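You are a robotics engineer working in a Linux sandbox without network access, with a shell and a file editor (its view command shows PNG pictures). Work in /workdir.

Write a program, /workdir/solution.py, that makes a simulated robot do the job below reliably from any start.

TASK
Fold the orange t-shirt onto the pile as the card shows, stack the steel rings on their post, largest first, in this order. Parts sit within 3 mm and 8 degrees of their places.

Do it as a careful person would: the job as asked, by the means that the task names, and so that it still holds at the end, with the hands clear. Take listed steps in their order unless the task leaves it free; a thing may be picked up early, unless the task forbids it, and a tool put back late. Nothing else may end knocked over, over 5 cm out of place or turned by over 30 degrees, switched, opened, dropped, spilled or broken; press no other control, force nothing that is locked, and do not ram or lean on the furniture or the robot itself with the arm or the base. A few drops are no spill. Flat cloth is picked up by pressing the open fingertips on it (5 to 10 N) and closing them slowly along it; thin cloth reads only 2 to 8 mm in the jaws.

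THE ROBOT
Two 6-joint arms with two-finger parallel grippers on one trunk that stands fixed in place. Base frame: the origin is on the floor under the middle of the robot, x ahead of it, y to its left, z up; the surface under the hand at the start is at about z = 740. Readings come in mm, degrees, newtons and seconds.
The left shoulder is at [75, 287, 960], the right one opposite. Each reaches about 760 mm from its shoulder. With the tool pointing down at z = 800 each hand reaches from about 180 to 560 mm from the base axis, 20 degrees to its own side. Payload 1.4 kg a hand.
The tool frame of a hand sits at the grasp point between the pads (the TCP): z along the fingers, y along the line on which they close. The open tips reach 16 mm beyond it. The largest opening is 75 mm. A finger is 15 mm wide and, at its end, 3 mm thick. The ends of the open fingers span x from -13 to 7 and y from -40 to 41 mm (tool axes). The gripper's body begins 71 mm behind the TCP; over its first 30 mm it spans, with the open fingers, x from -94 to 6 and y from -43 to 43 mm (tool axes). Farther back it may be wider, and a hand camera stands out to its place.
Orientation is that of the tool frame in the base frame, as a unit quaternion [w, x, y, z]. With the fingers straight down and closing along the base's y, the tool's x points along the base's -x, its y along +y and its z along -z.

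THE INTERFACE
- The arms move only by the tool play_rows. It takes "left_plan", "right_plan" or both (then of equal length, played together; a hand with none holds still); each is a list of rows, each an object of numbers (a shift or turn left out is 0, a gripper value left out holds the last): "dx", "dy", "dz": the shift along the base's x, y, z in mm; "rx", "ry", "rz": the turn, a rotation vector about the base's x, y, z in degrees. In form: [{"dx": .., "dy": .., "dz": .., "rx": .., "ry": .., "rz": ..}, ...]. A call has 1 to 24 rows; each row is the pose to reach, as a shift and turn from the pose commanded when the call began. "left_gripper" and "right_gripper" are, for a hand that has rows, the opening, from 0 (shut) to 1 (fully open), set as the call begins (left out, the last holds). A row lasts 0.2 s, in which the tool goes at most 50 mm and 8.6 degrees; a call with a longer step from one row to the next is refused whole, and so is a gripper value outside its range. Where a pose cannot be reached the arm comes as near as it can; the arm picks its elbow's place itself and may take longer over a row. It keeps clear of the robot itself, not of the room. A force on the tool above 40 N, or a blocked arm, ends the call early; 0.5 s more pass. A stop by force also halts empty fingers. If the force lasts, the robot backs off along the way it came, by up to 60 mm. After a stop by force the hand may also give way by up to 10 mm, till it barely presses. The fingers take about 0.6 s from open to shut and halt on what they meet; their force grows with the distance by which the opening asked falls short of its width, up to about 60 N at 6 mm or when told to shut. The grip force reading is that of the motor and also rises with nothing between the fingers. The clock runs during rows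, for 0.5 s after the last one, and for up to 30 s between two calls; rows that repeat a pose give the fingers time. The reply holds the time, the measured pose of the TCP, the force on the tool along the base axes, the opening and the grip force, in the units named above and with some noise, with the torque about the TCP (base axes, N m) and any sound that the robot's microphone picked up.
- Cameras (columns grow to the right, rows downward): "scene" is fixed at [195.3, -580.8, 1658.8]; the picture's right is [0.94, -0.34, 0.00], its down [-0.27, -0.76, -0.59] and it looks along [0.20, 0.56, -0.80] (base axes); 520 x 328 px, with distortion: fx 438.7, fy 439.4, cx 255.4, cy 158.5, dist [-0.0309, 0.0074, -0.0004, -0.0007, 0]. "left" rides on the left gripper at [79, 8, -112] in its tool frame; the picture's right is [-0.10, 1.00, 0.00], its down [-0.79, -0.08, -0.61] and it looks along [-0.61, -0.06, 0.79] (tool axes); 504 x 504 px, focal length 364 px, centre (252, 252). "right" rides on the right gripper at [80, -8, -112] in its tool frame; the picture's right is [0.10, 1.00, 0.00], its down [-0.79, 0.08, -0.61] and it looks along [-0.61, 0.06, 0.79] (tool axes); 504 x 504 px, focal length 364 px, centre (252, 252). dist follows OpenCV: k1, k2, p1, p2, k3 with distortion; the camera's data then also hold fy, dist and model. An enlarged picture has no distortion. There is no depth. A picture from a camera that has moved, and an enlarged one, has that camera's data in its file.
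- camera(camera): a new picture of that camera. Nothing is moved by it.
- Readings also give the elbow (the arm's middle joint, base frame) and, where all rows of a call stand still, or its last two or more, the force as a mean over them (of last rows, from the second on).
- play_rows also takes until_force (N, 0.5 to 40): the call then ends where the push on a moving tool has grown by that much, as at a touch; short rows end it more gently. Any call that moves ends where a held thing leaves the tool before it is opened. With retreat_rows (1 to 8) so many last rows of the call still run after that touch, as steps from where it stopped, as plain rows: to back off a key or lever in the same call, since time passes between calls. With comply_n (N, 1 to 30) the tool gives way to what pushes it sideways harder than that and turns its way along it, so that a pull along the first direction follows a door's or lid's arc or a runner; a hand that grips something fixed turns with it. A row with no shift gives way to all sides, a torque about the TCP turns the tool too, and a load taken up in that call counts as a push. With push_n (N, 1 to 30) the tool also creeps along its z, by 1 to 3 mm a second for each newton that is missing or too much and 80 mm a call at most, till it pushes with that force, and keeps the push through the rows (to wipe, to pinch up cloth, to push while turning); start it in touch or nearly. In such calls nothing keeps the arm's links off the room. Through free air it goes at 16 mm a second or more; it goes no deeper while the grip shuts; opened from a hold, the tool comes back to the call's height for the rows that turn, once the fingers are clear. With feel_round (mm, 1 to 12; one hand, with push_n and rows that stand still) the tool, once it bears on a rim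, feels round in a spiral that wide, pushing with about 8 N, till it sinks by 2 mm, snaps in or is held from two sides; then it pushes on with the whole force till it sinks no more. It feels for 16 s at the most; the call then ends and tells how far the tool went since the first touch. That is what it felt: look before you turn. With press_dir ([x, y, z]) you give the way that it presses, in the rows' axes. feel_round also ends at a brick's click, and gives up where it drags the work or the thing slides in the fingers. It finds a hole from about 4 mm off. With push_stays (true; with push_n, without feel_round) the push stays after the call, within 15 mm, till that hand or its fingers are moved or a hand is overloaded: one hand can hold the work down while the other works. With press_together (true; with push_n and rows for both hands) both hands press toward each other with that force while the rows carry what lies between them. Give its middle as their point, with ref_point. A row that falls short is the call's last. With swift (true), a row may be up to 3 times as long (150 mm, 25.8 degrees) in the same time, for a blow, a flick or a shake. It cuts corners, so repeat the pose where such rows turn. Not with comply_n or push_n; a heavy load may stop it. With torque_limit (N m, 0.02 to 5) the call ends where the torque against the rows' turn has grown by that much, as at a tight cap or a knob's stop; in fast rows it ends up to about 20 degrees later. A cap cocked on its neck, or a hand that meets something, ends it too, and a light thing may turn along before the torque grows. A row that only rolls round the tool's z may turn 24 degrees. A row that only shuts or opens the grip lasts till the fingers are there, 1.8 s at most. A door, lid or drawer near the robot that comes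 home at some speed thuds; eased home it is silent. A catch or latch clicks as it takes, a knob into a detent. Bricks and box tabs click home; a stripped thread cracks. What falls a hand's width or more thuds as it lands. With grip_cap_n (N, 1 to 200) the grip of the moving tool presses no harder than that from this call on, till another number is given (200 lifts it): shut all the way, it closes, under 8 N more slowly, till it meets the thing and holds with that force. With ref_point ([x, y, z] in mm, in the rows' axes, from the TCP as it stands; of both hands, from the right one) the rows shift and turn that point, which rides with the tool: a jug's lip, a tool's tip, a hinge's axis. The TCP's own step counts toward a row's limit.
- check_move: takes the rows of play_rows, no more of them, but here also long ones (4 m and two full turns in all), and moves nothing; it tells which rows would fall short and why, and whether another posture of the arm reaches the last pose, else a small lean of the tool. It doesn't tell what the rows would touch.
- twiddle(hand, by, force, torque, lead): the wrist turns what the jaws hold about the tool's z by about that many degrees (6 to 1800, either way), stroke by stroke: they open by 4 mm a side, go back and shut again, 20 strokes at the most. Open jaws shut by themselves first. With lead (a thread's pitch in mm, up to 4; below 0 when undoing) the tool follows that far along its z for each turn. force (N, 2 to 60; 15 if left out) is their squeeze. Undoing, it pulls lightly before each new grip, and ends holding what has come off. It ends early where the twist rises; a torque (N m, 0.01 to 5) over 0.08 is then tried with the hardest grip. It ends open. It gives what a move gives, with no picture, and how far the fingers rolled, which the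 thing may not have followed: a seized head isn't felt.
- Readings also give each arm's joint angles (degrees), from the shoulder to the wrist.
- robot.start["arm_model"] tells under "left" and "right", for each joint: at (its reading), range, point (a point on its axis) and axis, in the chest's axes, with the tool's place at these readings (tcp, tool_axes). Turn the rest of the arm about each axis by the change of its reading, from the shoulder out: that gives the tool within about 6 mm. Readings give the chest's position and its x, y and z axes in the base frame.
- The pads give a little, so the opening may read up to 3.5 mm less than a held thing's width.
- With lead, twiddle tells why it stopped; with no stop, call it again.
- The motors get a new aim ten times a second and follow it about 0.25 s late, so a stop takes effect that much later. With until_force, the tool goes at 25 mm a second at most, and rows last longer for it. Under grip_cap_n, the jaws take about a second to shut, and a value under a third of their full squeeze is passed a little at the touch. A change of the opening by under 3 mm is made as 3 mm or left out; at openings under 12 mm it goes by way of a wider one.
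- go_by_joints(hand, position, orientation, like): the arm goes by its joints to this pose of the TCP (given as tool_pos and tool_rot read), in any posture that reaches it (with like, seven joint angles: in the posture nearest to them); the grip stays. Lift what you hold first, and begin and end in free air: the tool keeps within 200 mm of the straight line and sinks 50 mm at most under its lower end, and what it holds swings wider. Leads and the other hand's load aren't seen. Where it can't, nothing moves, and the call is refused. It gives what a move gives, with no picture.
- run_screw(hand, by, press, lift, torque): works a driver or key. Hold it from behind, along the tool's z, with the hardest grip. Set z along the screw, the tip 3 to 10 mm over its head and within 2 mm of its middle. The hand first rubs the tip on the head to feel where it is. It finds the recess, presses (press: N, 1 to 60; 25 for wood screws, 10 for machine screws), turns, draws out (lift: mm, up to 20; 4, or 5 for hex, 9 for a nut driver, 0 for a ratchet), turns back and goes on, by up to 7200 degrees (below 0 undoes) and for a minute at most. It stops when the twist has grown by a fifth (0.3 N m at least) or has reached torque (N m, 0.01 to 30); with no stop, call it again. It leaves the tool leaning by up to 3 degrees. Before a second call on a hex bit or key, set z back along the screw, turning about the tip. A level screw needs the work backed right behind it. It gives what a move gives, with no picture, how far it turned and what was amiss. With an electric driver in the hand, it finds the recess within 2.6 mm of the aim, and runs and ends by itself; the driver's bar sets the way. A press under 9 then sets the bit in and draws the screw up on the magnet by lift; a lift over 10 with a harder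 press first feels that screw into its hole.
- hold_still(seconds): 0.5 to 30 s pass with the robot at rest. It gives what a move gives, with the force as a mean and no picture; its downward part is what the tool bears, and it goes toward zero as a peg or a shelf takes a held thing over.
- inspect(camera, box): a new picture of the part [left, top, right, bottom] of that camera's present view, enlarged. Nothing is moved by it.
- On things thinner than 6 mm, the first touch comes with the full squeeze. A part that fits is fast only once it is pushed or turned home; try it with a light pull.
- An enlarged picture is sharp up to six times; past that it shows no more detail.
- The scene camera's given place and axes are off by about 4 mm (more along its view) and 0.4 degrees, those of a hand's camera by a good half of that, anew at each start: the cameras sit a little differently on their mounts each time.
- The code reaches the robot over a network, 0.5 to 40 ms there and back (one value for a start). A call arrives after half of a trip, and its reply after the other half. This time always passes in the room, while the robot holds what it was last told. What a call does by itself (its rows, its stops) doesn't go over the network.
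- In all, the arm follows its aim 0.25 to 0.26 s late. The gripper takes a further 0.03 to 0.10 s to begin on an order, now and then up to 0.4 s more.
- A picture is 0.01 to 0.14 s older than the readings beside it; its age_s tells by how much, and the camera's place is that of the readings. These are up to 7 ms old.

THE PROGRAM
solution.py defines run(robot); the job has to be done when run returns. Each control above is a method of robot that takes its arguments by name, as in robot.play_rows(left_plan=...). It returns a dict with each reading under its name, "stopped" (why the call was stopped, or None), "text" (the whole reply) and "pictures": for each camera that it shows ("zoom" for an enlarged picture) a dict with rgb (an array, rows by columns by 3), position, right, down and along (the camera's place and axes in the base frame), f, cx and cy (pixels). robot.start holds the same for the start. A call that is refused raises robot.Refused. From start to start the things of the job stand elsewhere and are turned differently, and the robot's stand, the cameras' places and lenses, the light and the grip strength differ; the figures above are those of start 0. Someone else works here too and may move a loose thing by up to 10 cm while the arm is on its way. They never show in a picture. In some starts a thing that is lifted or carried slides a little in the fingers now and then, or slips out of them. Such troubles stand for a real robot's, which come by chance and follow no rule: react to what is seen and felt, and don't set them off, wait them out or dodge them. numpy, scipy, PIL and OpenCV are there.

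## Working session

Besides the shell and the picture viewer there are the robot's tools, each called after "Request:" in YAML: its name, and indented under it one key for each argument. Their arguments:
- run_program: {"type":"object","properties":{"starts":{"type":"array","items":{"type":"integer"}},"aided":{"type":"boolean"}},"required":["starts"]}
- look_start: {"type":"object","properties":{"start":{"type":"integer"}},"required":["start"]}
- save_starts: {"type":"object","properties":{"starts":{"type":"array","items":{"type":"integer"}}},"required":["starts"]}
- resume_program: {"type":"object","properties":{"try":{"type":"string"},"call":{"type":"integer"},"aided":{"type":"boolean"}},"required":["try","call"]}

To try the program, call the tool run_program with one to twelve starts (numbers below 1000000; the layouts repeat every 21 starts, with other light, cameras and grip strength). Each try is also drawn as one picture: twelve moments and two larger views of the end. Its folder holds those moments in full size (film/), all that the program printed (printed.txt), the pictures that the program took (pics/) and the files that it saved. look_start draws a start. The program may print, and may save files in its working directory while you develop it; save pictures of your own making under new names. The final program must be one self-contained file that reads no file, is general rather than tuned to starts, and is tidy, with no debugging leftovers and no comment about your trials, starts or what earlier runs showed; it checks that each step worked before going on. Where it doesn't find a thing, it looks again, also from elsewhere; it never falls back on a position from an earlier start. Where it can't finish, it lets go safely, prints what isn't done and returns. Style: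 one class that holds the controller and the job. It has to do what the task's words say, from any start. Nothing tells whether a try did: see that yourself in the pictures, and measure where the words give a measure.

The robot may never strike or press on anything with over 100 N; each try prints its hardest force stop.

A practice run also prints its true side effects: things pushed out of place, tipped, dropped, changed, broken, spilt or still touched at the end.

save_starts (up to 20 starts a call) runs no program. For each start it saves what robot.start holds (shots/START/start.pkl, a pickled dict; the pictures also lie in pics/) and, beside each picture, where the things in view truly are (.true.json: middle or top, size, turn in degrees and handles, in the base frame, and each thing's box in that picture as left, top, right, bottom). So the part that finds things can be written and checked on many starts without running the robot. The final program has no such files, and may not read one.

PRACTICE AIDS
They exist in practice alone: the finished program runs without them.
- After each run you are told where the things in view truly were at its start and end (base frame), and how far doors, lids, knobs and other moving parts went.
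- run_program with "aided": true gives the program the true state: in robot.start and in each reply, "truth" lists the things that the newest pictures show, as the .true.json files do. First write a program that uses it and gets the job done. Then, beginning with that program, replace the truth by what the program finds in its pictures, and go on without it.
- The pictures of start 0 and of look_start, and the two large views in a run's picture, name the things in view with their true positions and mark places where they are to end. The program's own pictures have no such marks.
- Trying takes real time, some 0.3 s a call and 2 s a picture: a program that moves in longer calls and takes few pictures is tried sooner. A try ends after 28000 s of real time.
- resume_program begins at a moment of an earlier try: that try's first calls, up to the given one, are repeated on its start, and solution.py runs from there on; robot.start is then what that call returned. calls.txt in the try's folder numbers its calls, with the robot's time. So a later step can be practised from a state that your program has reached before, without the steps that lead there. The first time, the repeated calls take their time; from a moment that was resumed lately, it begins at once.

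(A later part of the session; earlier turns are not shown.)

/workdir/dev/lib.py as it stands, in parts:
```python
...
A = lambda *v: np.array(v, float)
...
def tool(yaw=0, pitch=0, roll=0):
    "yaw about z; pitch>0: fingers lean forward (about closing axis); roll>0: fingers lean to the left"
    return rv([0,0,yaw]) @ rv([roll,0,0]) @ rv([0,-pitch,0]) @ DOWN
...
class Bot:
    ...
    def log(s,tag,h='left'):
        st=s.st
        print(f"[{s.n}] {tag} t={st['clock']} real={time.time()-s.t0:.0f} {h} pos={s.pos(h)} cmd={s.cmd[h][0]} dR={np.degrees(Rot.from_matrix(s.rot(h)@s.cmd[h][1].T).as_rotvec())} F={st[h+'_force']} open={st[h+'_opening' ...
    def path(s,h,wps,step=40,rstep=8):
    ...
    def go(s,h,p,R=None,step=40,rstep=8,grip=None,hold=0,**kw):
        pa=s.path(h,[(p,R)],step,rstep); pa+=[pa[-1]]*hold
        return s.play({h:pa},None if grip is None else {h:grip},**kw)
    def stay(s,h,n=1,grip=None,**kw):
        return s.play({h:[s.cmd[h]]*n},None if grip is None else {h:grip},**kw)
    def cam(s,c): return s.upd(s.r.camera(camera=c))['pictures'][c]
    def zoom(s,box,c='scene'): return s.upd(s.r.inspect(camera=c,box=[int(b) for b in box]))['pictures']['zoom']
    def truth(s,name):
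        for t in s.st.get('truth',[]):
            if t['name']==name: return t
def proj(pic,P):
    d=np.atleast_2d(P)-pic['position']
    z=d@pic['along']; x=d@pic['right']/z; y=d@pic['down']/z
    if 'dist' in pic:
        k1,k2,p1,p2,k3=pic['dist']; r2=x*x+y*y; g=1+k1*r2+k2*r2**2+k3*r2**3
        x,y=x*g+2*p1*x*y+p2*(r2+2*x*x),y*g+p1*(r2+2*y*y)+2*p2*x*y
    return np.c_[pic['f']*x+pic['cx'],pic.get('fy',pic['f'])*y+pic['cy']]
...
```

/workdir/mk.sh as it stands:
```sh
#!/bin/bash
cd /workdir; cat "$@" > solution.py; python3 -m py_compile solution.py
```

```bash
cd /workdir; d=$(ls -d runs/* | tail -1); cat $d/printed.txt; cat $d/calls.txt; ls $d/pics
```

```text
/workdir/runs/003_start0
[1] above t=3.2 real=4 left pos=[481.7 505.  824.9] cmd=[482. 505. 820.] dR=[ 1.1 -0.4  1.4] F=[-3.4, -1.3, -0.6] open=38.0 gf=0.1 stop=None
clock: 3.2
left_tool_pos: [481.7, 505.0, 824.9]
left_tool_rot: [0.091, -0.011, 0.996, 0.011]
left_force: [-3.4, -1.3, -0.6]
left_wrist_torque: [-0.02, 0.04, 0.03]
left_opening: 38.0
left_grip_force: 0.1
left_joint angles: [-24.9, 49.8, 0.0, 68.0, 52.1, 86.9, -23.3]
left_elbow: [261.0, 393.2, 1130.0]
right_tool_pos: [252.7, -478.3, 1002.9]
right_tool_rot: [-0.003, 0.008, 1.0, -0.003]
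right_force: [0.2, 0.2, -0.4]
right_wrist_torque: [0.01, 0.0, -0.01]
right_opening: 74.9
right_grip_force: 0.0
right_joint angles: [-36.9, 5.5, 0.0, 93.6, 80.9, 90.4, -35.9]
right_elbow: [96.2, -327.3, 1223.0]
left joints allow a turn about the tool's z of: [90.0, -150.0]
chest position: [0.1, 0.0, 960.1]
chest axes: [[1.0, 0.0, 0.0], [0.0, 1.0, -0.0001], [0.0, 0.0001, 1.0]]
dict_keys(['stopped', 'text', 'clock', 'left_tool_pos', 'left_tool_rot', 'left_force', 'left_wrist_torque', 'left_opening', 'left_grip_force', 'left_joint angles', 'left_elbow', 'right_tool_pos', 'right_tool_rot', 'right_force', 'right_wrist_torque', 'right_opening', 'right_grip_force', 'right_joint angles', 'right_elbow', "left joints allow a turn about the tool's z of", 'chest position', 'chest axes', 'truth', 'pictures']) dict_keys([])
[3] near t=4.2 real=6 left pos=[478.9 504.6 780. ] cmd=[482. 505. 770.] dR=[0.6 0.5 0.9] F=[0.1, -0.1, 0.3] open=38.0 gf=0.0 stop=None
[4] push t=5.3 real=8 left pos=[484.5 507.1 774.4] cmd=[484.5 507.1 774.4] dR=[ 1.1 -0.7  0.8] F=[-0.9, -0.2, 1.3] open=38.0 gf=0.0 stop=None
clock: 5.3
left_tool_pos: [484.5, 507.1, 774.4]
left_tool_rot: [0.093, -0.006, 0.996, 0.01]
left_force: [-0.9, -0.2, 1.3]
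left_mean force: [-0.13, -0.52, 0.92]
left_wrist_torque: [-0.01, 0.05, 0.03]
left_opening: 38.0
left_grip_force: 0.0
left_joint angles: [-25.0, 54.6, 0.0, 71.1, 44.1, 86.6, -24.0]
left_elbow: [272.9, 399.0, 1113.0]
right_tool_pos: [252.7, -478.3, 1002.9]
right_tool_rot: [-0.003, 0.008, 1.0, -0.003]
right_force: [0.0, 0.1, 0.2]
right_mean force: [0.31, -0.31, 0.0]
right_wrist_torque: [0.02, -0.04, -0.01]
right_opening: 74.9
right_grip_force: 0.1
right_joint angles: [-36.9, 5.5, 0.0, 93.6, 80.9, 90.4, -35.9]
right_elbow: [96.2, -327.3, 1223.0]
left joints allow a turn about the tool's z of: [90.0, -150.0]
chest position: [0.1, -0.1, 960.1]
chest axes: [[1.0, 0.0, 0.0], [0.0, 1.0, 0.0], [0.0, 0.0, 1.0]]
[7] shut t=8.0 real=25 left pos=[483.4 505.9 758.6] cmd=[483.4 505.9 758.6] dR=[0.6 0.2 0.9] F=[-4.4, -2.2, 5.9] open=0.0 gf=45.5 stop=None
clock: 8.0
left_tool_pos: [483.4, 505.9, 758.6]
left_tool_rot: [0.085, -0.007, 0.996, 0.006]
left_force: [-4.4, -2.2, 5.9]
left_mean force: [-3.48, -1.62, 2.55]
left_wrist_torque: [0.01, 0.07, 0.02]
left_opening: 0.0
left_grip_force: 45.5
left_joint angles: [-25.0, 56.9, 0.0, 70.4, 43.5, 86.6, -24.0]
left_elbow: [278.9, 402.1, 1104.1]
right_tool_pos: [252.7, -478.3, 1002.9]
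right_tool_rot: [-0.003, 0.008, 1.0, -0.003]
right_force: [-0.5, 0.8, -0.1]
right_mean force: [0.18, -0.1, -0.05]
right_wrist_torque: [0.0, 0.02, -0.03]
right_opening: 74.9
right_grip_force: 0.1
right_joint angles: [-36.9, 5.5, 0.0, 93.6, 80.9, 90.4, -35.9]
right_elbow: [96.2, -327.3, 1223.0]
left joints allow a turn about the tool's z of: [90.0, -150.0]
chest position: [-0.0, -0.2, 960.1]
chest axes: [[1.0, 0.0, 0.0001], [0.0, 1.0, 0.0001], [-0.0001, -0.0001, 1.0]]
[9] lift t=9.6 real=36 left pos=[485.4 478.6 804.5] cmd=[483.4 475.9 838.6] dR=[ 0.2  0.7 -0.4] F=[1.8, 2.3, -1.3] open=0.0 gf=46.0 stop=None
[12] lift t=11.2 real=40 left pos=[490.9 384.6 849.1] cmd=[483.4 385.9 878.6] dR=[-0.8 -0.2 -1.1] F=[4.2, 0.9, -0.4] open=0.0 gf=46.1 stop=None
[15] down t=13.4 real=45 left pos=[490.2 265.1 769.9] cmd=[483.4 265.9 778.6] dR=[-0.9 -0.7 -1.1] F=[-0.1, -0.4, 0.5] open=0.0 gf=46.0 stop=None
[18] open t=15.1 real=49 left pos=[492.2 265.3 769.3] cmd=[483.4 265.9 778.6] dR=[-0.6 -1.1 -0.6] F=[0.7, 0.5, 0.5] open=45.2 gf=0.1 stop=None
[19] up t=17.0 real=53 left pos=[388.8 406.4 929.8] cmd=[383.4 405.9 958.6] dR=[0.9 0.6 1.7] F=[0.2, 0.6, -0.7] open=45.2 gf=0.0 stop=None
{'name': 'orange t-shirt', 'centre': [416.0, 296.0, 742.0], 'corners': [[183.0, 461.0, 742.0], [186.0, 128.0, 742.0], [533.0, 45.0, 742.0], [529.0, 549.0, 742.0]], 'top_z': 748.0, 'own_corners': [[186.0, 128.0, 742.0], [183.0, 461.0, 742.0], [529.0, 549.0, 742.0], [533.0, 45.0, 742.0]], 'lies_open': 1.0, 'neck': [618.0, 298.0, 742.0]}
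1 3.2 s play_rows
2 3.2 s camera
3 4.2 s play_rows
4 5.3 s play_rows
5 5.4 s camera
6 5.4 s inspect
7 8.0 s play_rows
8 8.0 s camera
9 9.6 s play_rows
10 9.6 s camera
11 9.6 s inspect
12 11.2 s play_rows
13 11.2 s camera
14 11.3 s inspect
15 13.4 s play_rows
16 13.5 s camera
17 13.5 s inspect
18 15.1 s play_rows
19 17.0 s play_rows
20 17.0 s camera
21 17.1 s inspect
000_left.json
000_left.png
000_right.json
000_right.png
000_scene.json
000_scene.png
002_left.json
002_left.png
006_left.json
006_left.png
007_zoom.json
007_zoom.png
009_left.json
009_left.png
011_left.json
011_left.png
012_zoom.json
012_zoom.png
015_left.json
015_left.png
016_zoom.json
016_zoom.png
018_left.json
018_left.png
019_zoom.json
019_zoom.png
023_left.json
023_left.png
024_zoom.json
024_zoom.png
```

```bash
cd /workdir; cat > mont.py <<'E'
import sys,glob,cv2,numpy as np,os,re
# usage: mont.py run pattern cols width [from to]
d=sorted(glob.glob(f'runs/*{sys.argv[1]}*'))[-1]; pat=sys.argv[2]; cols=int(sys.argv[3]); W=int(sys.argv[4])
fs=sorted(f for p in pat.split(',') for f in glob.glob(f'{d}/{p}.png'))
if len(sys.argv)>5: fs=fs[int(sys.argv[5]):int(sys.argv[6])]
ims=[]
for f in fs:
    im=cv2.imread(f); im=cv2.resize(im,(W,int(im.shape[0]*W/im.shape[1])),interpolation=cv2.INTER_AREA if W<im.shape[1] else cv2.INTER_CUBIC)
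    cv2.putText(im,os.path.basename(f)[:-4],(3,14),0,.45,(0,255,0),1); ims.append(im)
rows=[]
for i in range(0,len(ims),cols):
    r=ims[i:i+cols]; H=max(x.shape[0] for x in r)
    r=np.hstack([np.pad(x,((0,H-x.shape[0]),(0,0),(0,0))) for x in r]); rows.append(np.pad(r,((0,0),(0,cols*W-r.shape[1]),(0,0))))
cv2.imwrite('pics/m.png',np.vstack(rows)); print(d,len(fs))
E
python3 mont.py 003_ 'pics/*left' 4 380
```

```text
runs/003_start0 8
```

View /workdir/pics/m.png

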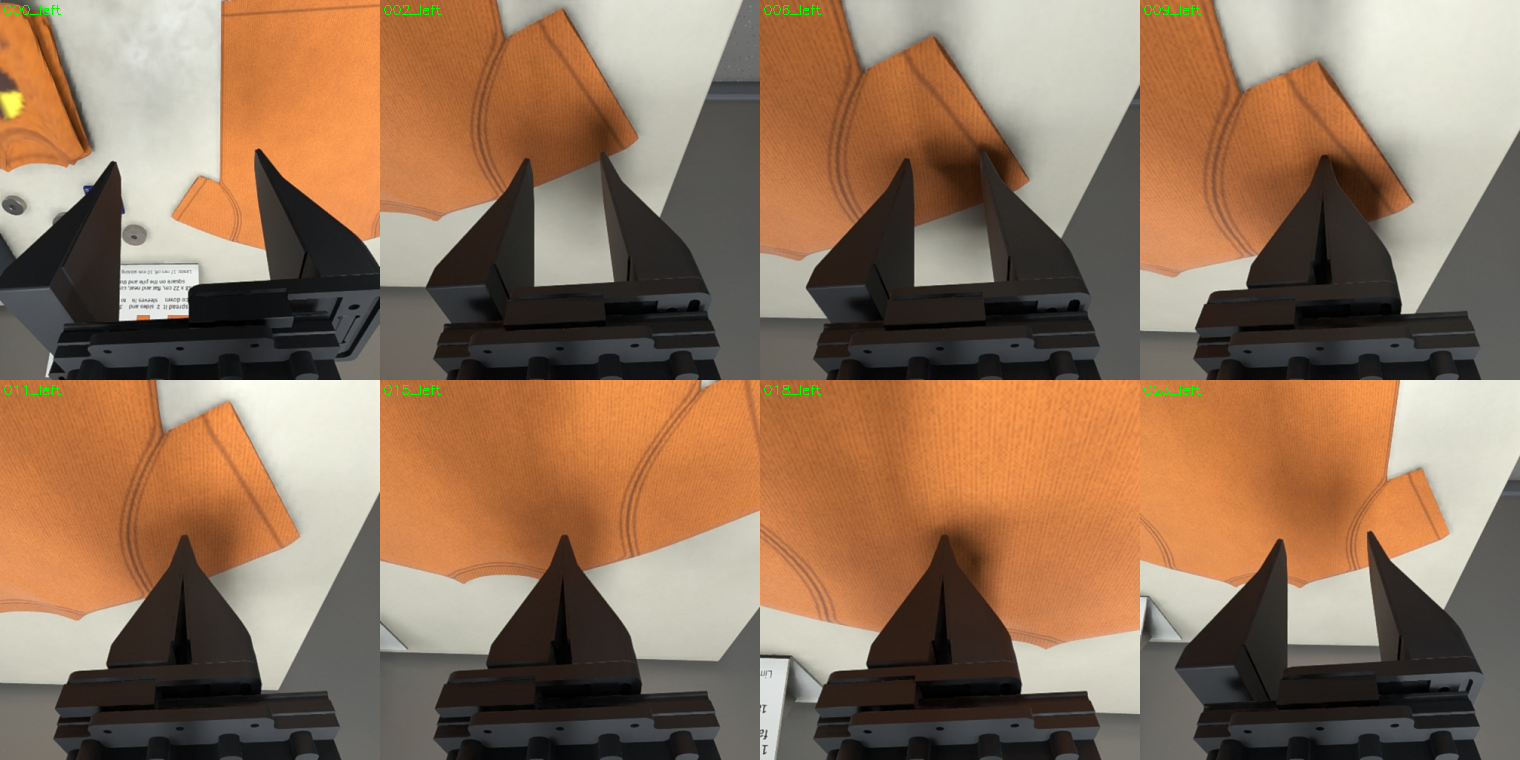

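```bash
cd /workdir; cat > dev/e1.py <<'E'
def run(robot):
    b=Bot(robot)
    sh=b.truth('orange t-shirt'); C=np.array(sh['own_corners'])
    uv=proj(robot.start['pictures']['scene'],[[150,0,740],[150,600,740],[680,0,740],[680,600,740]])
    box=[*np.maximum(uv.min(0),0),*np.minimum(uv.max(0),[519,327])]
    g=C[2]+A(-40,-40,0); g[2]=820
    R=tool(0,10)
    r=b.go('left',g,R,grip=0.5); b.log('above')
    for z in range(765,724,-5):
        g[2]=z; b.go('left',g,hold=2); b.log('down'); print(b.st['left_mean force'])
    b.cam('left')
    for o in (.4,.3,.2,.1,0):
        b.stay('left',2,grip=o); b.log('shut')
    b.cam('left')
    p=b.cmd['left'][0]; p[2]=760
    b.go('left',p+A(0,-15,70),step=20); b.log('lift'); b.cam('left'); b.zoom(box)
    b.go('left',p+A(0,-120,115),step=20); b.log('lift'); b.cam('left'); b.zoom(box)
    b.go('left',p+A(0,-240,20),step=20); b.log('down'); b.cam('left'); b.zoom(box)
    b.stay('left',3,grip=.6); b.log('open')
    b.go('left',p+A(0,-240,100),step=20)
    b.go('left',p+A(-100,-100,200)); b.log('up'); b.cam('left'); b.zoom(box)
    print(b.truth('orange t-shirt'))
E
./mk.sh dev/lib.py dev/e1.py
```

```text
(no output)
```

Request:
run_program:
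  starts: [5]
  aided: true

```text
start 5: the program ran to its end; ended at 32 s after 31 calls; force stops 0; side effects: none; picture: runs/004_start5/film.png
truly, at the start (base frame, mm): orange t-shirt middle [458.0, 316.0, 742.0], its own corners (two of the hem, then the upper outer ends) [[232.0, 142.0, 742.0], [221.0, 475.0, 742.0], [564.0, 572.0, 743.0], [581.0, 68.0, 743.0]], the middle of its top edge [661.0, 323.0, 742.0], 100% lying open; large ballast ring middle [480.0, -180.0, 746.0], turned -90.0 degrees; medium ballast ring middle [602.0, -74.0, 746.0], turned 22.0 degrees; small ballast ring middle [553.0, -212.0, 746.0], turned 129.0 degrees; tiny ballast ring middle [671.0, -268.0, 746.0], turned 53.0 degrees; brown carton left bottom flap middle [250.0, -560.0, 748.0], turned to 0.0 degrees (shut 90.0, open 0.0); probe box middle [230.0, -360.0, 755.0], turned -87.0 degrees; brown carton left wall middle [335.0, -560.0, 748.0], turned to 2.0 degrees (shut 90.0, open 0.0); brown carton front bottom flap middle [246.0, -595.0, 742.0], turned to 0.0 degrees (shut 90.0, open 0.0); gauge block box middle [320.0, -360.0, 754.0], turned -94.0 degrees; folded orange t-shirt middle [285.0, -98.0, 771.0], turned -88.0 degrees; brown carton middle [335.0, -595.0, 742.0], turned -90.0 degrees; folded orange t-shirt middle [295.0, -94.0, 750.0], turned -91.0 degrees; load cell box middle [410.0, -360.0, 760.0], turned -85.0 degrees; brown carton left top flap middle [420.0, -560.0, 748.0], turned to 0.0 degrees (shut 90.0, open 0.0); brown carton front top flap middle [424.0, -595.0, 742.0], turned to 0.0 degrees (shut 90.0, open 0.0)
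truly, at the end (base frame, mm): orange t-shirt middle [466.0, 307.0, 745.0], its own corners (two of the hem, then the upper outer ends) [[249.0, 160.0, 742.0], [234.0, 412.0, 747.0], [557.0, 335.0, 755.0], [593.0, 98.0, 742.0]], the middle of its top edge [666.0, 354.0, 742.0], 77% lying open; large ballast ring middle [480.0, -180.0, 746.0], turned -90.0 degrees; medium ballast ring middle [602.0, -74.0, 746.0], turned 22.0 degrees; small ballast ring middle [553.0, -212.0, 746.0], turned 129.0 degrees; tiny ballast ring middle [671.0, -268.0, 746.0], turned 53.0 degrees; brown carton left bottom flap middle [250.0, -560.0, 748.0], turned to 0.0 degrees (shut 90.0, open 0.0); probe box middle [230.0, -360.0, 755.0], turned -87.0 degrees; brown carton left wall middle [335.0, -560.0, 748.0], turned to 2.0 degrees (shut 90.0, open 0.0); brown carton front bottom flap middle [246.0, -595.0, 742.0], turned to 0.0 degrees (shut 90.0, open 0.0); gauge block box middle [320.0, -360.0, 754.0], turned -94.0 degrees; brown carton middle [335.0, -595.0, 742.0], turned -90.0 degrees; load cell box middle [410.0, -360.0, 760.0], turned -85.0 degrees; brown carton left top flap middle [420.0, -560.0, 748.0], turned to 0.0 degrees (shut 90.0, open 0.0); brown carton front top flap middle [424.0, -595.0, 742.0], turned to 0.0 degrees (shut 90.0, open 0.0); brown carton back bottom flap middle [246.0, -745.0, 751.0], turned to 0.0 degrees (shut 90.0, open 0.0); brown carton back wall middle [335.0, -745.0, 751.0], turned to 178.0 degrees (shut 90.0, open 0.0)
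truly, parts that move: brown carton left bottom flap turns from 90 (shut) to 0 (open) degrees: 0 at the start, 0 to 0 on the way, 0 at the end; brown carton left wall turns from 90 (shut) to 0 (open) degrees: 2 at the start, 2 to 2 on the way, 2 at the end; brown carton front bottom flap turns from 90 (shut) to 0 (open) degrees: 0 at the start, 0 to 0 on the way, 0 at the end; brown carton left top flap turns from 90 (shut) to 0 (open) degrees: 0 at the start, 0 to 0 on the way, 0 at the end; brown carton front top flap turns from 90 (shut) to 0 (open) degrees: 0 at the start, 0 to 0 on the way, 0 at the end; brown carton back bottom flap turns from 90 (shut) to 0 (open) degrees: 0 at the start, 0 to 0 on the way, 0 at the end; brown carton back wall turns from 90 (shut) to 0 (open) degrees: 178 at the start, 178 to 178 on the way, 178 at the end
 762.7] cmd=[524. 532. 745.] dR=[ 1.2 -1.1  0.7] F=[0.3, -0.1, 1.0] open=38.2 gf=0.1 stop=None
[-0.08, 0.1, 1.44]
[7] down t=10.6 real=25 left pos=[529.3 536.4 759. ] cmd=[524. 532. 740.] dR=[ 1.2 -1.3  0.6] F=[0.1, 0.5, 3.4] open=38.2 gf=0.1 stop=None
[0.25, 0.22, 1.75]
[8] down t=12.2 real=39 left pos=[531.1 536.2 758.1] cmd=[524. 532. 735.] dR=[ 1.3 -1.6  0.7] F=[2.7, 1.1, 8.4] open=37.1 gf=0.0 stop=None
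[1.4, 0.92, 5.88]
[9] down t=13.4 real=49 left pos=[530.9 536.4 757.8] cmd=[524. 532. 730.] dR=[ 1.3 -1.7  0.7] F=[3.2, 1.4, 9.4] open=37.1 gf=0.2 stop=None
[2.6, 1.83, 10.28]
[10] down t=14.5 real=55 left pos=[531.  536.5 757.6] cmd=[524. 532. 725.] dR=[ 1.3 -1.7  0.7] F=[0.2, -0.8, 10.4] open=37.1 gf=0.0 stop=None
[0.08, 0.17, 10.27]
[12] shut t=15.7 real=65 left pos=[532.6 537.2 757.6] cmd=[524. 532. 725.] dR=[ 1.3 -2.2  0.6] F=[-1.2, 0.4, 7.9] open=30.2 gf=0.1 stop=None
[13] shut t=17.6 real=78 left pos=[534.7 538.1 757.6] cmd=[524. 532. 725.] dR=[ 1.6 -2.6  0.6] F=[-2.7, -0.6, 7.0] open=23.0 gf=0.2 stop=None
[14] shut t=18.9 real=89 left pos=[535.  538.9 757.5] cmd=[524. 532. 725.] dR=[ 1.6 -2.6  0.6] F=[-1.9, -1.6, 6.2] open=14.8 gf=0.2 stop=None
[15] shut t=20.6 real=101 left pos=[535.5 539.3 757.6] cmd=[524. 532. 725.] dR=[ 1.7 -2.9  0.6] F=[-0.4, 0.1, 8.7] open=7.9 gf=0.0 stop=None
[16] shut t=21.8 real=112 left pos=[535.8 539.8 757.6] cmd=[524. 532. 725.] dR=[ 1.8 -3.   0.7] F=[-0.3, -0.7, 8.2] open=2.9 gf=36.1 stop=None
[18] lift t=23.4 real=126 left pos=[519.8 518.2 775.3] cmd=[524. 517. 830.] dR=[-0.4  1.4 -0.3] F=[1.5, 0.5, -1.9] open=2.9 gf=36.2 stop=None
[21] lift t=25.3 real=155 left pos=[521.2 410.8 828.3] cmd=[524. 412. 875.] dR=[-1.2  1.3 -0.8] F=[4.0, 0.4, 0.3] open=2.9 gf=36.2 stop=None
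[24] down t=27.5 real=179 left pos=[529.8 293.8 763.1] cmd=[524. 292. 780.] dR=[-0.4 -1.3 -0.8] F=[0.4, 1.8, 3.0] open=2.9 gf=36.3 stop=None
[27] open t=29.0 real=200 left pos=[531.3 292.4 761.6] cmd=[524. 292. 780.] dR=[-0.3 -1.7 -0.4] F=[0.6, 0.4, 3.1] open=44.6 gf=0.0 stop=None
[29] up t=32.1 real=230 left pos=[432.1 437.7 923.8] cmd=[424. 432. 960.] dR=[ 1.1 -1.   2.1] F=[2.7, 1.1, 1.9] open=44.6 gf=0.1 stop=None
{'name': 'orange t-shirt', 'centre': [466.0, 307.0, 745.0], 'corners': [[249.0, 160.0, 742.0], [593.0, 98.0, 742.0], [671.0, 409.0, 752.0], [234.0, 431.0, 748.0]], 'top_z': 782.0, 'own_corners': [[249.0, 160.0, 742.0], [234.0, 412.0, 747.0], [557.0, 335.0, 755.0], [593.0, 98.0, 742.0]], 'lies_open': 0.77, 'neck': [666.0, 354.0, 742.0]}
```

```bash
cd /workdir; d=$(ls -d runs/* | tail -1); cat $d/printed.txt | head -24;  python3 mont.py $(basename $d) 'pics/*left,pics/*zoom' 4 390 1 20
```

```text
[1] above t=3.5 real=4 left pos=[530.9 537.4 829.5] cmd=[524. 532. 820.] dR=[ 2.  -1.8  1.1] F=[-3.6, -2.8, 0.8] open=38.2 gf=0.1 stop=None
[2] down t=4.8 real=5 left pos=[527.3 535.3 779.2] cmd=[524. 532. 765.] dR=[ 0.9 -0.7  0.7] F=[0.5, -0.1, 1.0] open=38.2 gf=0.0 stop=None
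[0.23, -0.06, 0.95]
[3] down t=6.0 real=6 left pos=[528.8 536.1 777.1] cmd=[524. 532. 760.] dR=[ 1.1 -1.3  0.7] F=[0.1, 0.5, 0.9] open=38.2 gf=0.0 stop=None
[0.67, 0.08, 0.96]
[4] down t=7.1 real=8 left pos=[528.5 535.9 771.7] cmd=[524. 532. 755.] dR=[ 1.1 -1.   0.7] F=[-0.5, -0.8, 0.9] open=38.2 gf=0.2 stop=None
[-0.08, -0.19, 1.08]
[5] down t=8.3 real=10 left pos=[529.8 536.  767.1] cmd=[524. 532. 750.] dR=[ 1.1 -1.1  0.6] F=[0.1, -0.2, 1.3] open=38.2 gf=0.1 stop=None
[-0.52, -0.14, 1.12]
[6] down t=9.4 real=16 left pos=[529.6 535.9 762.7] cmd=[524. 532. 745.] dR=[ 1.2 -1.1  0.7] F=[0.3, -0.1, 1.0] open=38.2 gf=0.1 stop=None
[-0.08, 0.1, 1.44]
[7] down t=10.6 real=25 left pos=[529.3 536.4 759. ] cmd=[524. 532. 740.] dR=[ 1.2 -1.3  0.6] F=[0.1, 0.5, 3.4] open=38.2 gf=0.1 stop=None
[0.25, 0.22, 1.75]
[8] down t=12.2 real=39 left pos=[531.1 536.2 758.1] cmd=[524. 532. 735.] dR=[ 1.3 -1.6  0.7] F=[2.7, 1.1, 8.4] open=37.1 gf=0.0 stop=None
[1.4, 0.92, 5.88]
[9] down t=13.4 real=49 left pos=[530.9 536.4 757.8] cmd=[524. 532. 730.] dR=[ 1.3 -1.7  0.7] F=[3.2, 1.4, 9.4] open=37.1 gf=0.2 stop=None
[2.6, 1.83, 10.28]
[10] down t=14.5 real=55 left pos=[531.  536.5 757.6] cmd=[524. 532. 725.] dR=[ 1.3 -1.7  0.7] F=[0.2, -0.8, 10.4] open=37.1 gf=0.0 stop=None
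[0.08, 0.17, 10.27]
[12] shut t=15.7 real=65 left pos=[532.6 537.2 757.6] cmd=[524. 532. 725.] dR=[ 1.3 -2.2  0.6] F=[-1.2, 0.4, 7.9] open=30.2 gf=0.1 stop=None
[13] shut t=17.6 real=78 left pos=[534.7 538.1 757.6] cmd=[524. 532. 725.] dR=[ 1.6 -2.6  0.6] F=[-2.7, -0.6, 7.0] open=23.0 gf=0.2 stop=None
[14] shut t=18.9 real=89 left pos=[535.  538.9 757.5] cmd=[524. 532. 725.] dR=[ 1.6 -2.6  0.6] F=[-1.9, -1.6, 6.2] open=14.8 gf=0.2 stop=None
[15] shut t=20.6 real=101 left pos=[535.5 539.3 757.6] cmd=[524. 532. 725.] dR=[ 1.7 -2.9  0.6] F=[-0.4, 0.1, 8.7] open=7.9 gf=0.0 stop=None
[16] shut t=21.8 real=112 left pos=[535.8 539.8 757.6] cmd=[524. 532. 725.] dR=[ 1.8 -3.   0.7] F=[-0.3, -0.7, 8.2] open=2.9 gf=36.1 stop=None
runs/004_start5 10
```

View /workdir/pics/m.png

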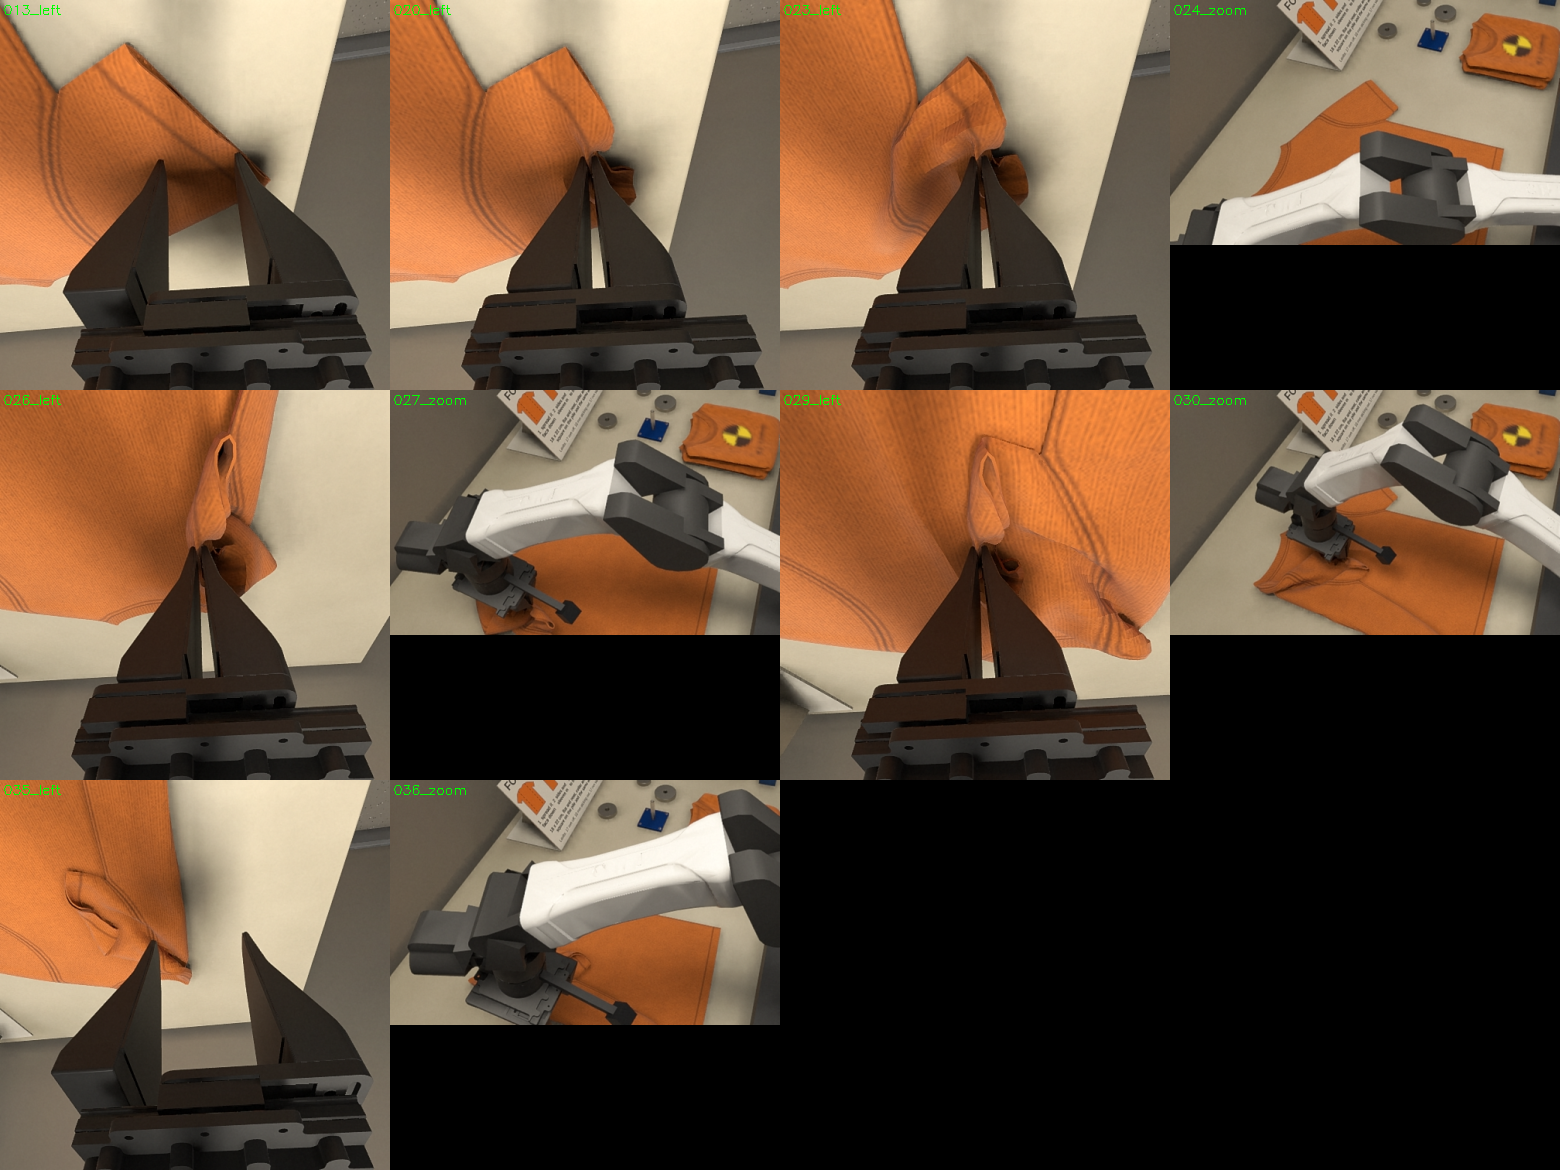

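Request:
run_program:
  starts: [0,8,12,15]
  aided: true

```text
start 0: the program ran to its end; ended at 111 s after 98 calls; force stops 0; side effects: none; picture: runs/005_start0/film.png
truly, at the start (base frame, mm): orange t-shirt middle [415.0, 296.0, 742.0], its own corners (two of the hem, then the upper outer ends) [[185.0, 127.0, 742.0], [182.0, 460.0, 742.0], [527.0, 550.0, 743.0], [533.0, 45.0, 743.0]], the middle of its top edge [618.0, 298.0, 742.0], 100% lying open; large ballast ring middle [538.0, -168.0, 746.0], turned -92.0 degrees; medium ballast ring middle [569.0, -41.0, 746.0], turned -77.0 degrees; small ballast ring middle [487.0, -257.0, 746.0], turned 135.0 degrees; tiny ballast ring middle [605.0, -239.0, 746.0], turned 64.0 degrees; brown carton left bottom flap middle [250.0, -560.0, 748.0], turned to 0.0 degrees (shut 90.0, open 0.0); probe box middle [230.0, -360.0, 755.0], turned -87.0 degrees; brown carton left wall middle [335.0, -560.0, 748.0], turned to 2.0 degrees (shut 90.0, open 0.0); gauge block box middle [320.0, -360.0, 754.0], turned -94.0 degrees; brown carton front bottom flap middle [246.0, -595.0, 742.0], turned to 0.0 degrees (shut 90.0, open 0.0); brown carton middle [335.0, -595.0, 742.0], turned -90.0 degrees; load cell box middle [410.0, -360.0, 760.0], turned -85.0 degrees; brown carton left top flap middle [420.0, -560.0, 748.0], turned to 0.0 degrees (shut 90.0, open 0.0); brown carton front top flap middle [424.0, -595.0, 742.0], turned to 0.0 degrees (shut 90.0, open 0.0); brown carton back bottom flap middle [246.0, -745.0, 751.0], turned to 0.0 degrees (shut 90.0, open 0.0); folded orange t-shirt middle [288.0, -175.0, 771.0], turned -87.0 degrees
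truly, at the end (base frame, mm): orange t-shirt middle [415.0, 296.0, 742.0], its own corners (two of the hem, then the upper outer ends) [[185.0, 127.0, 742.0], [182.0, 460.0, 742.0], [527.0, 550.0, 743.0], [533.0, 45.0, 743.0]], the middle of its top edge [618.0, 298.0, 742.0], 100% lying open; large ballast ring middle [538.0, -168.0, 746.0], turned -92.0 degrees; medium ballast ring middle [569.0, -41.0, 746.0], turned -77.0 degrees; small ballast ring middle [487.0, -257.0, 746.0], turned 135.0 degrees; tiny ballast ring middle [605.0, -239.0, 746.0], turned 64.0 degrees; brown carton left bottom flap middle [250.0, -560.0, 748.0], turned to 0.0 degrees (shut 90.0, open 0.0); probe box middle [230.0, -360.0, 755.0], turned -87.0 degrees; brown carton left wall middle [335.0, -560.0, 748.0], turned to 2.0 degrees (shut 90.0, open 0.0); gauge block box middle [320.0, -360.0, 754.0], turned -94.0 degrees; brown carton front bottom flap middle [246.0, -595.0, 742.0], turned to 0.0 degrees (shut 90.0, open 0.0); brown carton middle [335.0, -595.0, 742.0], turned -90.0 degrees; load cell box middle [410.0, -360.0, 760.0], turned -85.0 degrees; brown carton left top flap middle [420.0, -560.0, 748.0], turned to 0.0 degrees (shut 90.0, open 0.0); brown carton front top flap middle [424.0, -595.0, 742.0], turned to 0.0 degrees (shut 90.0, open 0.0); brown carton back bottom flap middle [246.0, -745.0, 751.0], turned to 0.0 degrees (shut 90.0, open 0.0); address label middle [560.0, -380.0, 815.0], turned -90.0 degrees
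truly, parts that move: brown carton left bottom flap turns from 90 (shut) to 0 (open) degrees: 0 at the start, 0 to 0 on the way, 0 at the end; brown carton left wall turns from 90 (shut) to 0 (open) degrees: 2 at the start, 2 to 2 on the way, 2 at the end; brown carton front bottom flap turns from 90 (shut) to 0 (open) degrees: 0 at the start, 0 to 0 on the way, 0 at the end; brown carton left top flap turns from 90 (shut) to 0 (open) degrees: 0 at the start, 0 to 0 on the way, 0 at the end; brown carton front top flap turns from 90 (shut) to 0 (open) degrees: 0 at the start, 0 to 0 on the way, 0 at the end; brown carton back bottom flap turns from 90 (shut) to 0 (open) degrees: 0 at the start, 0 to 0 on the way, 0 at the end; brown carton back wall turns from 90 (shut) to 0 (open) degrees: 178 at the start, 178 to 178 on the way, 178 at the end
done 199.98759245872498

start 8: the program ran to its end; ended at 110 s after 98 calls; force stops 0; side effects: none; picture: runs/005_start8/film.png
truly, at the start (base frame, mm): orange t-shirt middle [410.0, 299.0, 742.0], its own corners (two of the hem, then the upper outer ends) [[194.0, 113.0, 742.0], [165.0, 444.0, 742.0], [502.0, 560.0, 743.0], [546.0, 57.0, 743.0]], the middle of its top edge [612.0, 316.0, 742.0], 100% lying open; large ballast ring middle [578.0, -137.0, 746.0], turned 79.0 degrees; medium ballast ring middle [623.0, 83.0, 746.0], turned -89.0 degrees; small ballast ring middle [494.0, -263.0, 746.0], turned -98.0 degrees; tiny ballast ring middle [567.0, -254.0, 746.0], turned -172.0 degrees; brown carton left bottom flap middle [250.0, -560.0, 748.0], turned to 0.0 degrees (shut 90.0, open 0.0); probe box middle [230.0, -360.0, 755.0], turned -87.0 degrees; gauge block box middle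 [320.0, -360.0, 754.0], turned -94.0 degrees; brown carton left wall middle [335.0, -560.0, 748.0], turned to 2.0 degrees (shut 90.0, open 0.0); brown carton front bottom flap middle [246.0, -595.0, 742.0], turned to 0.0 degrees (shut 90.0, open 0.0); brown carton middle [335.0, -595.0, 742.0], turned -90.0 degrees; load cell box middle [410.0, -360.0, 760.0], turned -85.0 degrees; brown carton left top flap middle [420.0, -560.0, 748.0], turned to 0.0 degrees (shut 90.0, open 0.0); brown carton front top flap middle [424.0, -595.0, 742.0], turned to 0.0 degrees (shut 90.0, open 0.0); folded orange t-shirt middle [297.0, -151.0, 771.0], turned -90.0 degrees; folded orange t-shirt middle [307.0, -148.0, 750.0], turned -93.0 degrees
truly, at the end (base frame, mm): orange t-shirt middle [410.0, 299.0, 742.0], its own corners (two of the hem, then the upper outer ends) [[194.0, 113.0, 742.0], [165.0, 444.0, 742.0], [502.0, 560.0, 743.0], [546.0, 57.0, 743.0]], the middle of its top edge [612.0, 316.0, 742.0], 100% lying open; large ballast ring middle [578.0, -137.0, 746.0], turned 79.0 degrees; medium ballast ring middle [623.0, 83.0, 746.0], turned -89.0 degrees; small ballast ring middle [494.0, -263.0, 746.0], turned -98.0 degrees; tiny ballast ring middle [567.0, -254.0, 746.0], turned -172.0 degrees; probe box middle [230.0, -360.0, 755.0], turned -87.0 degrees; brown carton left bottom flap middle [250.0, -560.0, 748.0], turned to 0.0 degrees (shut 90.0, open 0.0); gauge block box middle [320.0, -360.0, 754.0], turned -94.0 degrees; brown carton left wall middle [335.0, -560.0, 748.0], turned to 2.0 degrees (shut 90.0, open 0.0); brown carton front bottom flap middle [246.0, -595.0, 742.0], turned to 0.0 degrees (shut 90.0, open 0.0); brown carton middle [335.0,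 -595.0, 742.0], turned -90.0 degrees; load cell box middle [410.0, -360.0, 760.0], turned -85.0 degrees; brown carton left top flap middle [420.0, -560.0, 748.0], turned to 0.0 degrees (shut 90.0, open 0.0); brown carton front top flap middle [424.0, -595.0, 742.0], turned to 0.0 degrees (shut 90.0, open 0.0); address label middle [560.0, -380.0, 815.0], turned -90.0 degrees; folded orange t-shirt middle [297.0, -151.0, 771.0], turned -90.0 degrees
truly, parts that move: brown carton left bottom flap turns from 90 (shut) to 0 (open) degrees: 0 at the start, 0 to 0 on the way, 0 at the end; brown carton left wall turns from 90 (shut) to 0 (open) degrees: 2 at the start, 2 to 2 on the way, 2 at the end; brown carton front bottom flap turns from 90 (shut) to 0 (open) degrees: 0 at the start, 0 to 0 on the way, 0 at the end; brown carton left top flap turns from 90 (shut) to 0 (open) degrees: 0 at the start, 0 to 0 on the way, 0 at the end; brown carton front top flap turns from 90 (shut) to 0 (open) degrees: 0 at the start, 0 to 0 on the way, 0 at the end; brown carton back bottom flap turns from 90 (shut) to 0 (open) degrees: 0 at the start, 0 to 0 on the way, 0 at the end
done 195.08317017555237

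start 12: the program ran to its end; ended at 110 s after 98 calls; force stops 0; side effects: none; picture: runs/005_start12/film.png
truly, at the start (base frame, mm): orange t-shirt middle [418.0, 311.0, 742.0], its own corners (two of the hem, then the upper outer ends) [[199.0, 128.0, 742.0], [175.0, 460.0, 742.0], [514.0, 571.0, 743.0], [551.0, 67.0, 743.0]], the middle of its top edge [620.0, 326.0, 742.0], 100% lying open; large ballast ring middle [514.0, -241.0, 746.0], turned -34.0 degrees; medium ballast ring middle [600.0, -14.0, 746.0], turned 71.0 degrees; small ballast ring middle [494.0, -150.0, 746.0], turned 54.0 degrees; tiny ballast ring middle [592.0, -126.0, 746.0], turned 91.0 degrees; probe box middle [230.0, -360.0, 755.0], turned -87.0 degrees; brown carton left bottom flap middle [250.0, -560.0, 748.0], turned to 0.0 degrees (shut 90.0, open 0.0); gauge block box middle [320.0, -360.0, 754.0], turned -94.0 degrees; brown carton left wall middle [335.0, -560.0, 748.0], turned to 2.0 degrees (shut 90.0, open 0.0); brown carton front bottom flap middle [246.0, -595.0, 742.0], turned to 0.0 degrees (shut 90.0, open 0.0); brown carton middle [335.0, -595.0, 742.0], turned -90.0 degrees; load cell box middle [410.0, -360.0, 760.0], turned -85.0 degrees; brown carton left top flap middle [420.0, -560.0, 748.0], turned to 0.0 degrees (shut 90.0, open 0.0); brown carton front top flap middle [424.0, -595.0, 742.0], turned to 0.0 degrees (shut 90.0, open 0.0); folded orange t-shirt middle [284.0, -126.0, 771.0], turned -90.0 degrees; folded orange t-shirt middle [294.0, -123.0, 750.0], turned -92.0 degrees
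truly, at the end (base frame, mm): orange t-shirt middle [418.0, 311.0, 742.0], its own corners (two of the hem, then the upper outer ends) [[199.0, 128.0, 742.0], [175.0, 460.0, 742.0], [514.0, 571.0, 743.0], [551.0, 67.0, 743.0]], the middle of its top edge [620.0, 326.0, 742.0], 100% lying open; large ballast ring middle [514.0, -241.0, 746.0], turned -34.0 degrees; medium ballast ring middle [600.0, -14.0, 746.0], turned 71.0 degrees; small ballast ring middle [494.0, -150.0, 746.0], turned 54.0 degrees; tiny ballast ring middle [592.0, -126.0, 746.0], turned 91.0 degrees; probe box middle [230.0, -360.0, 755.0], turned -87.0 degrees; gauge block box middle [320.0, -360.0, 754.0], turned -94.0 degrees; brown carton left bottom flap middle [250.0, -560.0, 748.0], turned to 0.0 degrees (shut 90.0, open 0.0); brown carton left wall middle [335.0, -560.0, 748.0], turned to 2.0 degrees (shut 90.0, open 0.0); brown carton front bottom flap middle [246.0, -595.0, 742.0], turned to 0.0 degrees (shut 90.0, open 0.0); load cell box middle [410.0, -360.0, 760.0], turned -85.0 degrees; brown carton middle [335.0, -595.0, 742.0], turned -90.0 degrees; brown carton left top flap middle [420.0, -560.0, 748.0], turned to 0.0 degrees (shut 90.0, open 0.0); brown carton front top flap middle [424.0, -595.0, 742.0], turned to 0.0 degrees (shut 90.0, open 0.0); folded orange t-shirt middle [284.0, -126.0, 771.0], turned -90.0 degrees; folded orange t-shirt middle [294.0, -123.0, 750.0], turned -92.0 degrees
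truly, parts that move: brown carton left bottom flap turns from 90 (shut) to 0 (open) degrees: 0 at the start, 0 to 0 on the way, 0 at the end; brown carton left wall turns from 90 (shut) to 0 (open) degrees: 2 at the start, 2 to 2 on the way, 2 at the end; brown carton front bottom flap turns from 90 (shut) to 0 (open) degrees: 0 at the start, 0 to 0 on the way, 0 at the end; brown carton left top flap turns from 90 (shut) to 0 (open) degrees: 0 at the start, 0 to 0 on the way, 0 at the end; brown carton front top flap turns from 90 (shut) to 0 (open) degrees: 0 at the start, 0 to 0 on the way, 0 at the end; brown carton back bottom flap turns from 90 (shut) to 0 (open) degrees: 0 at the start, 0 to 0 on the way, 0 at the end; brown carton back wall turns from 90 (shut) to 0 (open) degrees: 178 at the start, 178 to 178 on the way, 178 at the end
done 190.25572872161865

start 15: the program ran to its end; ended at 105 s after 98 calls; force stops 0; side effects: none; picture: runs/005_start15/film.png
truly, at the start (base frame, mm): orange t-shirt middle [412.0, 257.0, 742.0], its own corners (two of the hem, then the upper outer ends) [[185.0, 85.0, 742.0], [176.0, 417.0, 742.0], [520.0, 512.0, 743.0], [534.0, 8.0, 743.0]], the middle of its top edge [615.0, 262.0, 742.0], 100% lying open; large ballast ring middle [493.0, -220.0, 746.0], turned -93.0 degrees; medium ballast ring middle [603.0, -135.0, 746.0], turned 171.0 degrees; small ballast ring middle [517.0, -305.0, 746.0], turned -16.0 degrees; tiny ballast ring middle [571.0, -230.0, 746.0], turned -140.0 degrees; folded orange t-shirt middle [290.0, -198.0, 771.0], turned -87.0 degrees; folded orange t-shirt middle [301.0, -193.0, 750.0], turned -90.0 degrees; gauge block box middle [320.0, -410.0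, 754.0], turned -94.0 degrees; load cell box middle [410.0, -410.0, 760.0], turned -85.0 degrees; probe box middle [230.0, -410.0, 755.0], turned -87.0 degrees; address label middle [560.0, -430.0, 815.0], turned -90.0 degrees; label feeder middle [586.0, -430.0, 777.0], turned -90.0 degrees; folding card middle [731.0, -174.0, 834.0], turned -88.0 degrees; brown carton left wall middle [335.0, -610.0, 748.0], turned to 2.0 degrees (shut 90.0, open 0.0)
truly, at the end (base frame, mm): orange t-shirt middle [412.0, 257.0, 742.0], its own corners (two of the hem, then the upper outer ends) [[185.0, 85.0, 742.0], [176.0, 417.0, 742.0], [520.0, 512.0, 743.0], [534.0, 8.0, 743.0]], the middle of its top edge [615.0, 262.0, 742.0], 100% lying open; large ballast ring middle [493.0, -220.0, 746.0], turned -93.0 degrees; medium ballast ring middle [603.0, -135.0, 746.0], turned 171.0 degrees; small ballast ring middle [517.0, -305.0, 746.0], turned -16.0 degrees; tiny ballast ring middle [571.0, -230.0, 746.0], turned -140.0 degrees; folded orange t-shirt middle [290.0, -198.0, 771.0], turned -87.0 degrees; folded orange t-shirt middle [301.0, -193.0, 750.0], turned -90.0 degrees; gauge block box middle [320.0, -410.0, 754.0], turned -94.0 degrees; load cell box middle [410.0, -410.0, 760.0], turned -85.0 degrees; probe box middle [230.0, -410.0, 755.0], turned -87.0 degrees; address label middle [560.0, -430.0, 815.0], turned -90.0 degrees; label feeder middle [586.0, -430.0, 777.0], turned -90.0 degrees; folding card middle [731.0, -174.0, 834.0], turned -88.0 degrees; brown carton left wall middle [335.0, -610.0, 748.0], turned to 2.0 degrees (shut 90.0, open 0.0); brown carton left top flap middle [420.0, -610.0, 748.0], turned to 0.0 degrees (shut 90.0, open 0.0); brown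 carton left bottom flap middle [250.0, -610.0, 748.0], turned to 0.0 degrees (shut 90.0, open 0.0)
truly, parts that move: brown carton left wall turns from 90 (shut) to 0 (open) degrees: 2 at the start, 2 to 2 on the way, 2 at the end; brown carton left top flap turns from 90 (shut) to 0 (open) degrees: 0 at the start, 0 to 0 on the way, 0 at the end; brown carton front top flap turns from 90 (shut) to 0 (open) degrees: 0 at the start, 0 to 0 on the way, 0 at the end; brown carton left bottom flap turns from 90 (shut) to 0 (open) degrees: 0 at the start, 0 to 0 on the way, 0 at the end; brown carton front bottom flap turns from 90 (shut) to 0 (open) degrees: 0 at the start, 0 to 0 on the way, 0 at the end
done 192.2651743888855
```

```bash
cd /workdir; ls runs; d=$(ls -d runs/* | tail -1);  python3 mont.py $(basename $d) 'pics/*left,pics/*right' 8 195 2 34
```

```text
002_start0
003_start0
004_start5
005_start0
005_start12
005_start15
005_start8
runs/005_start8 32
```

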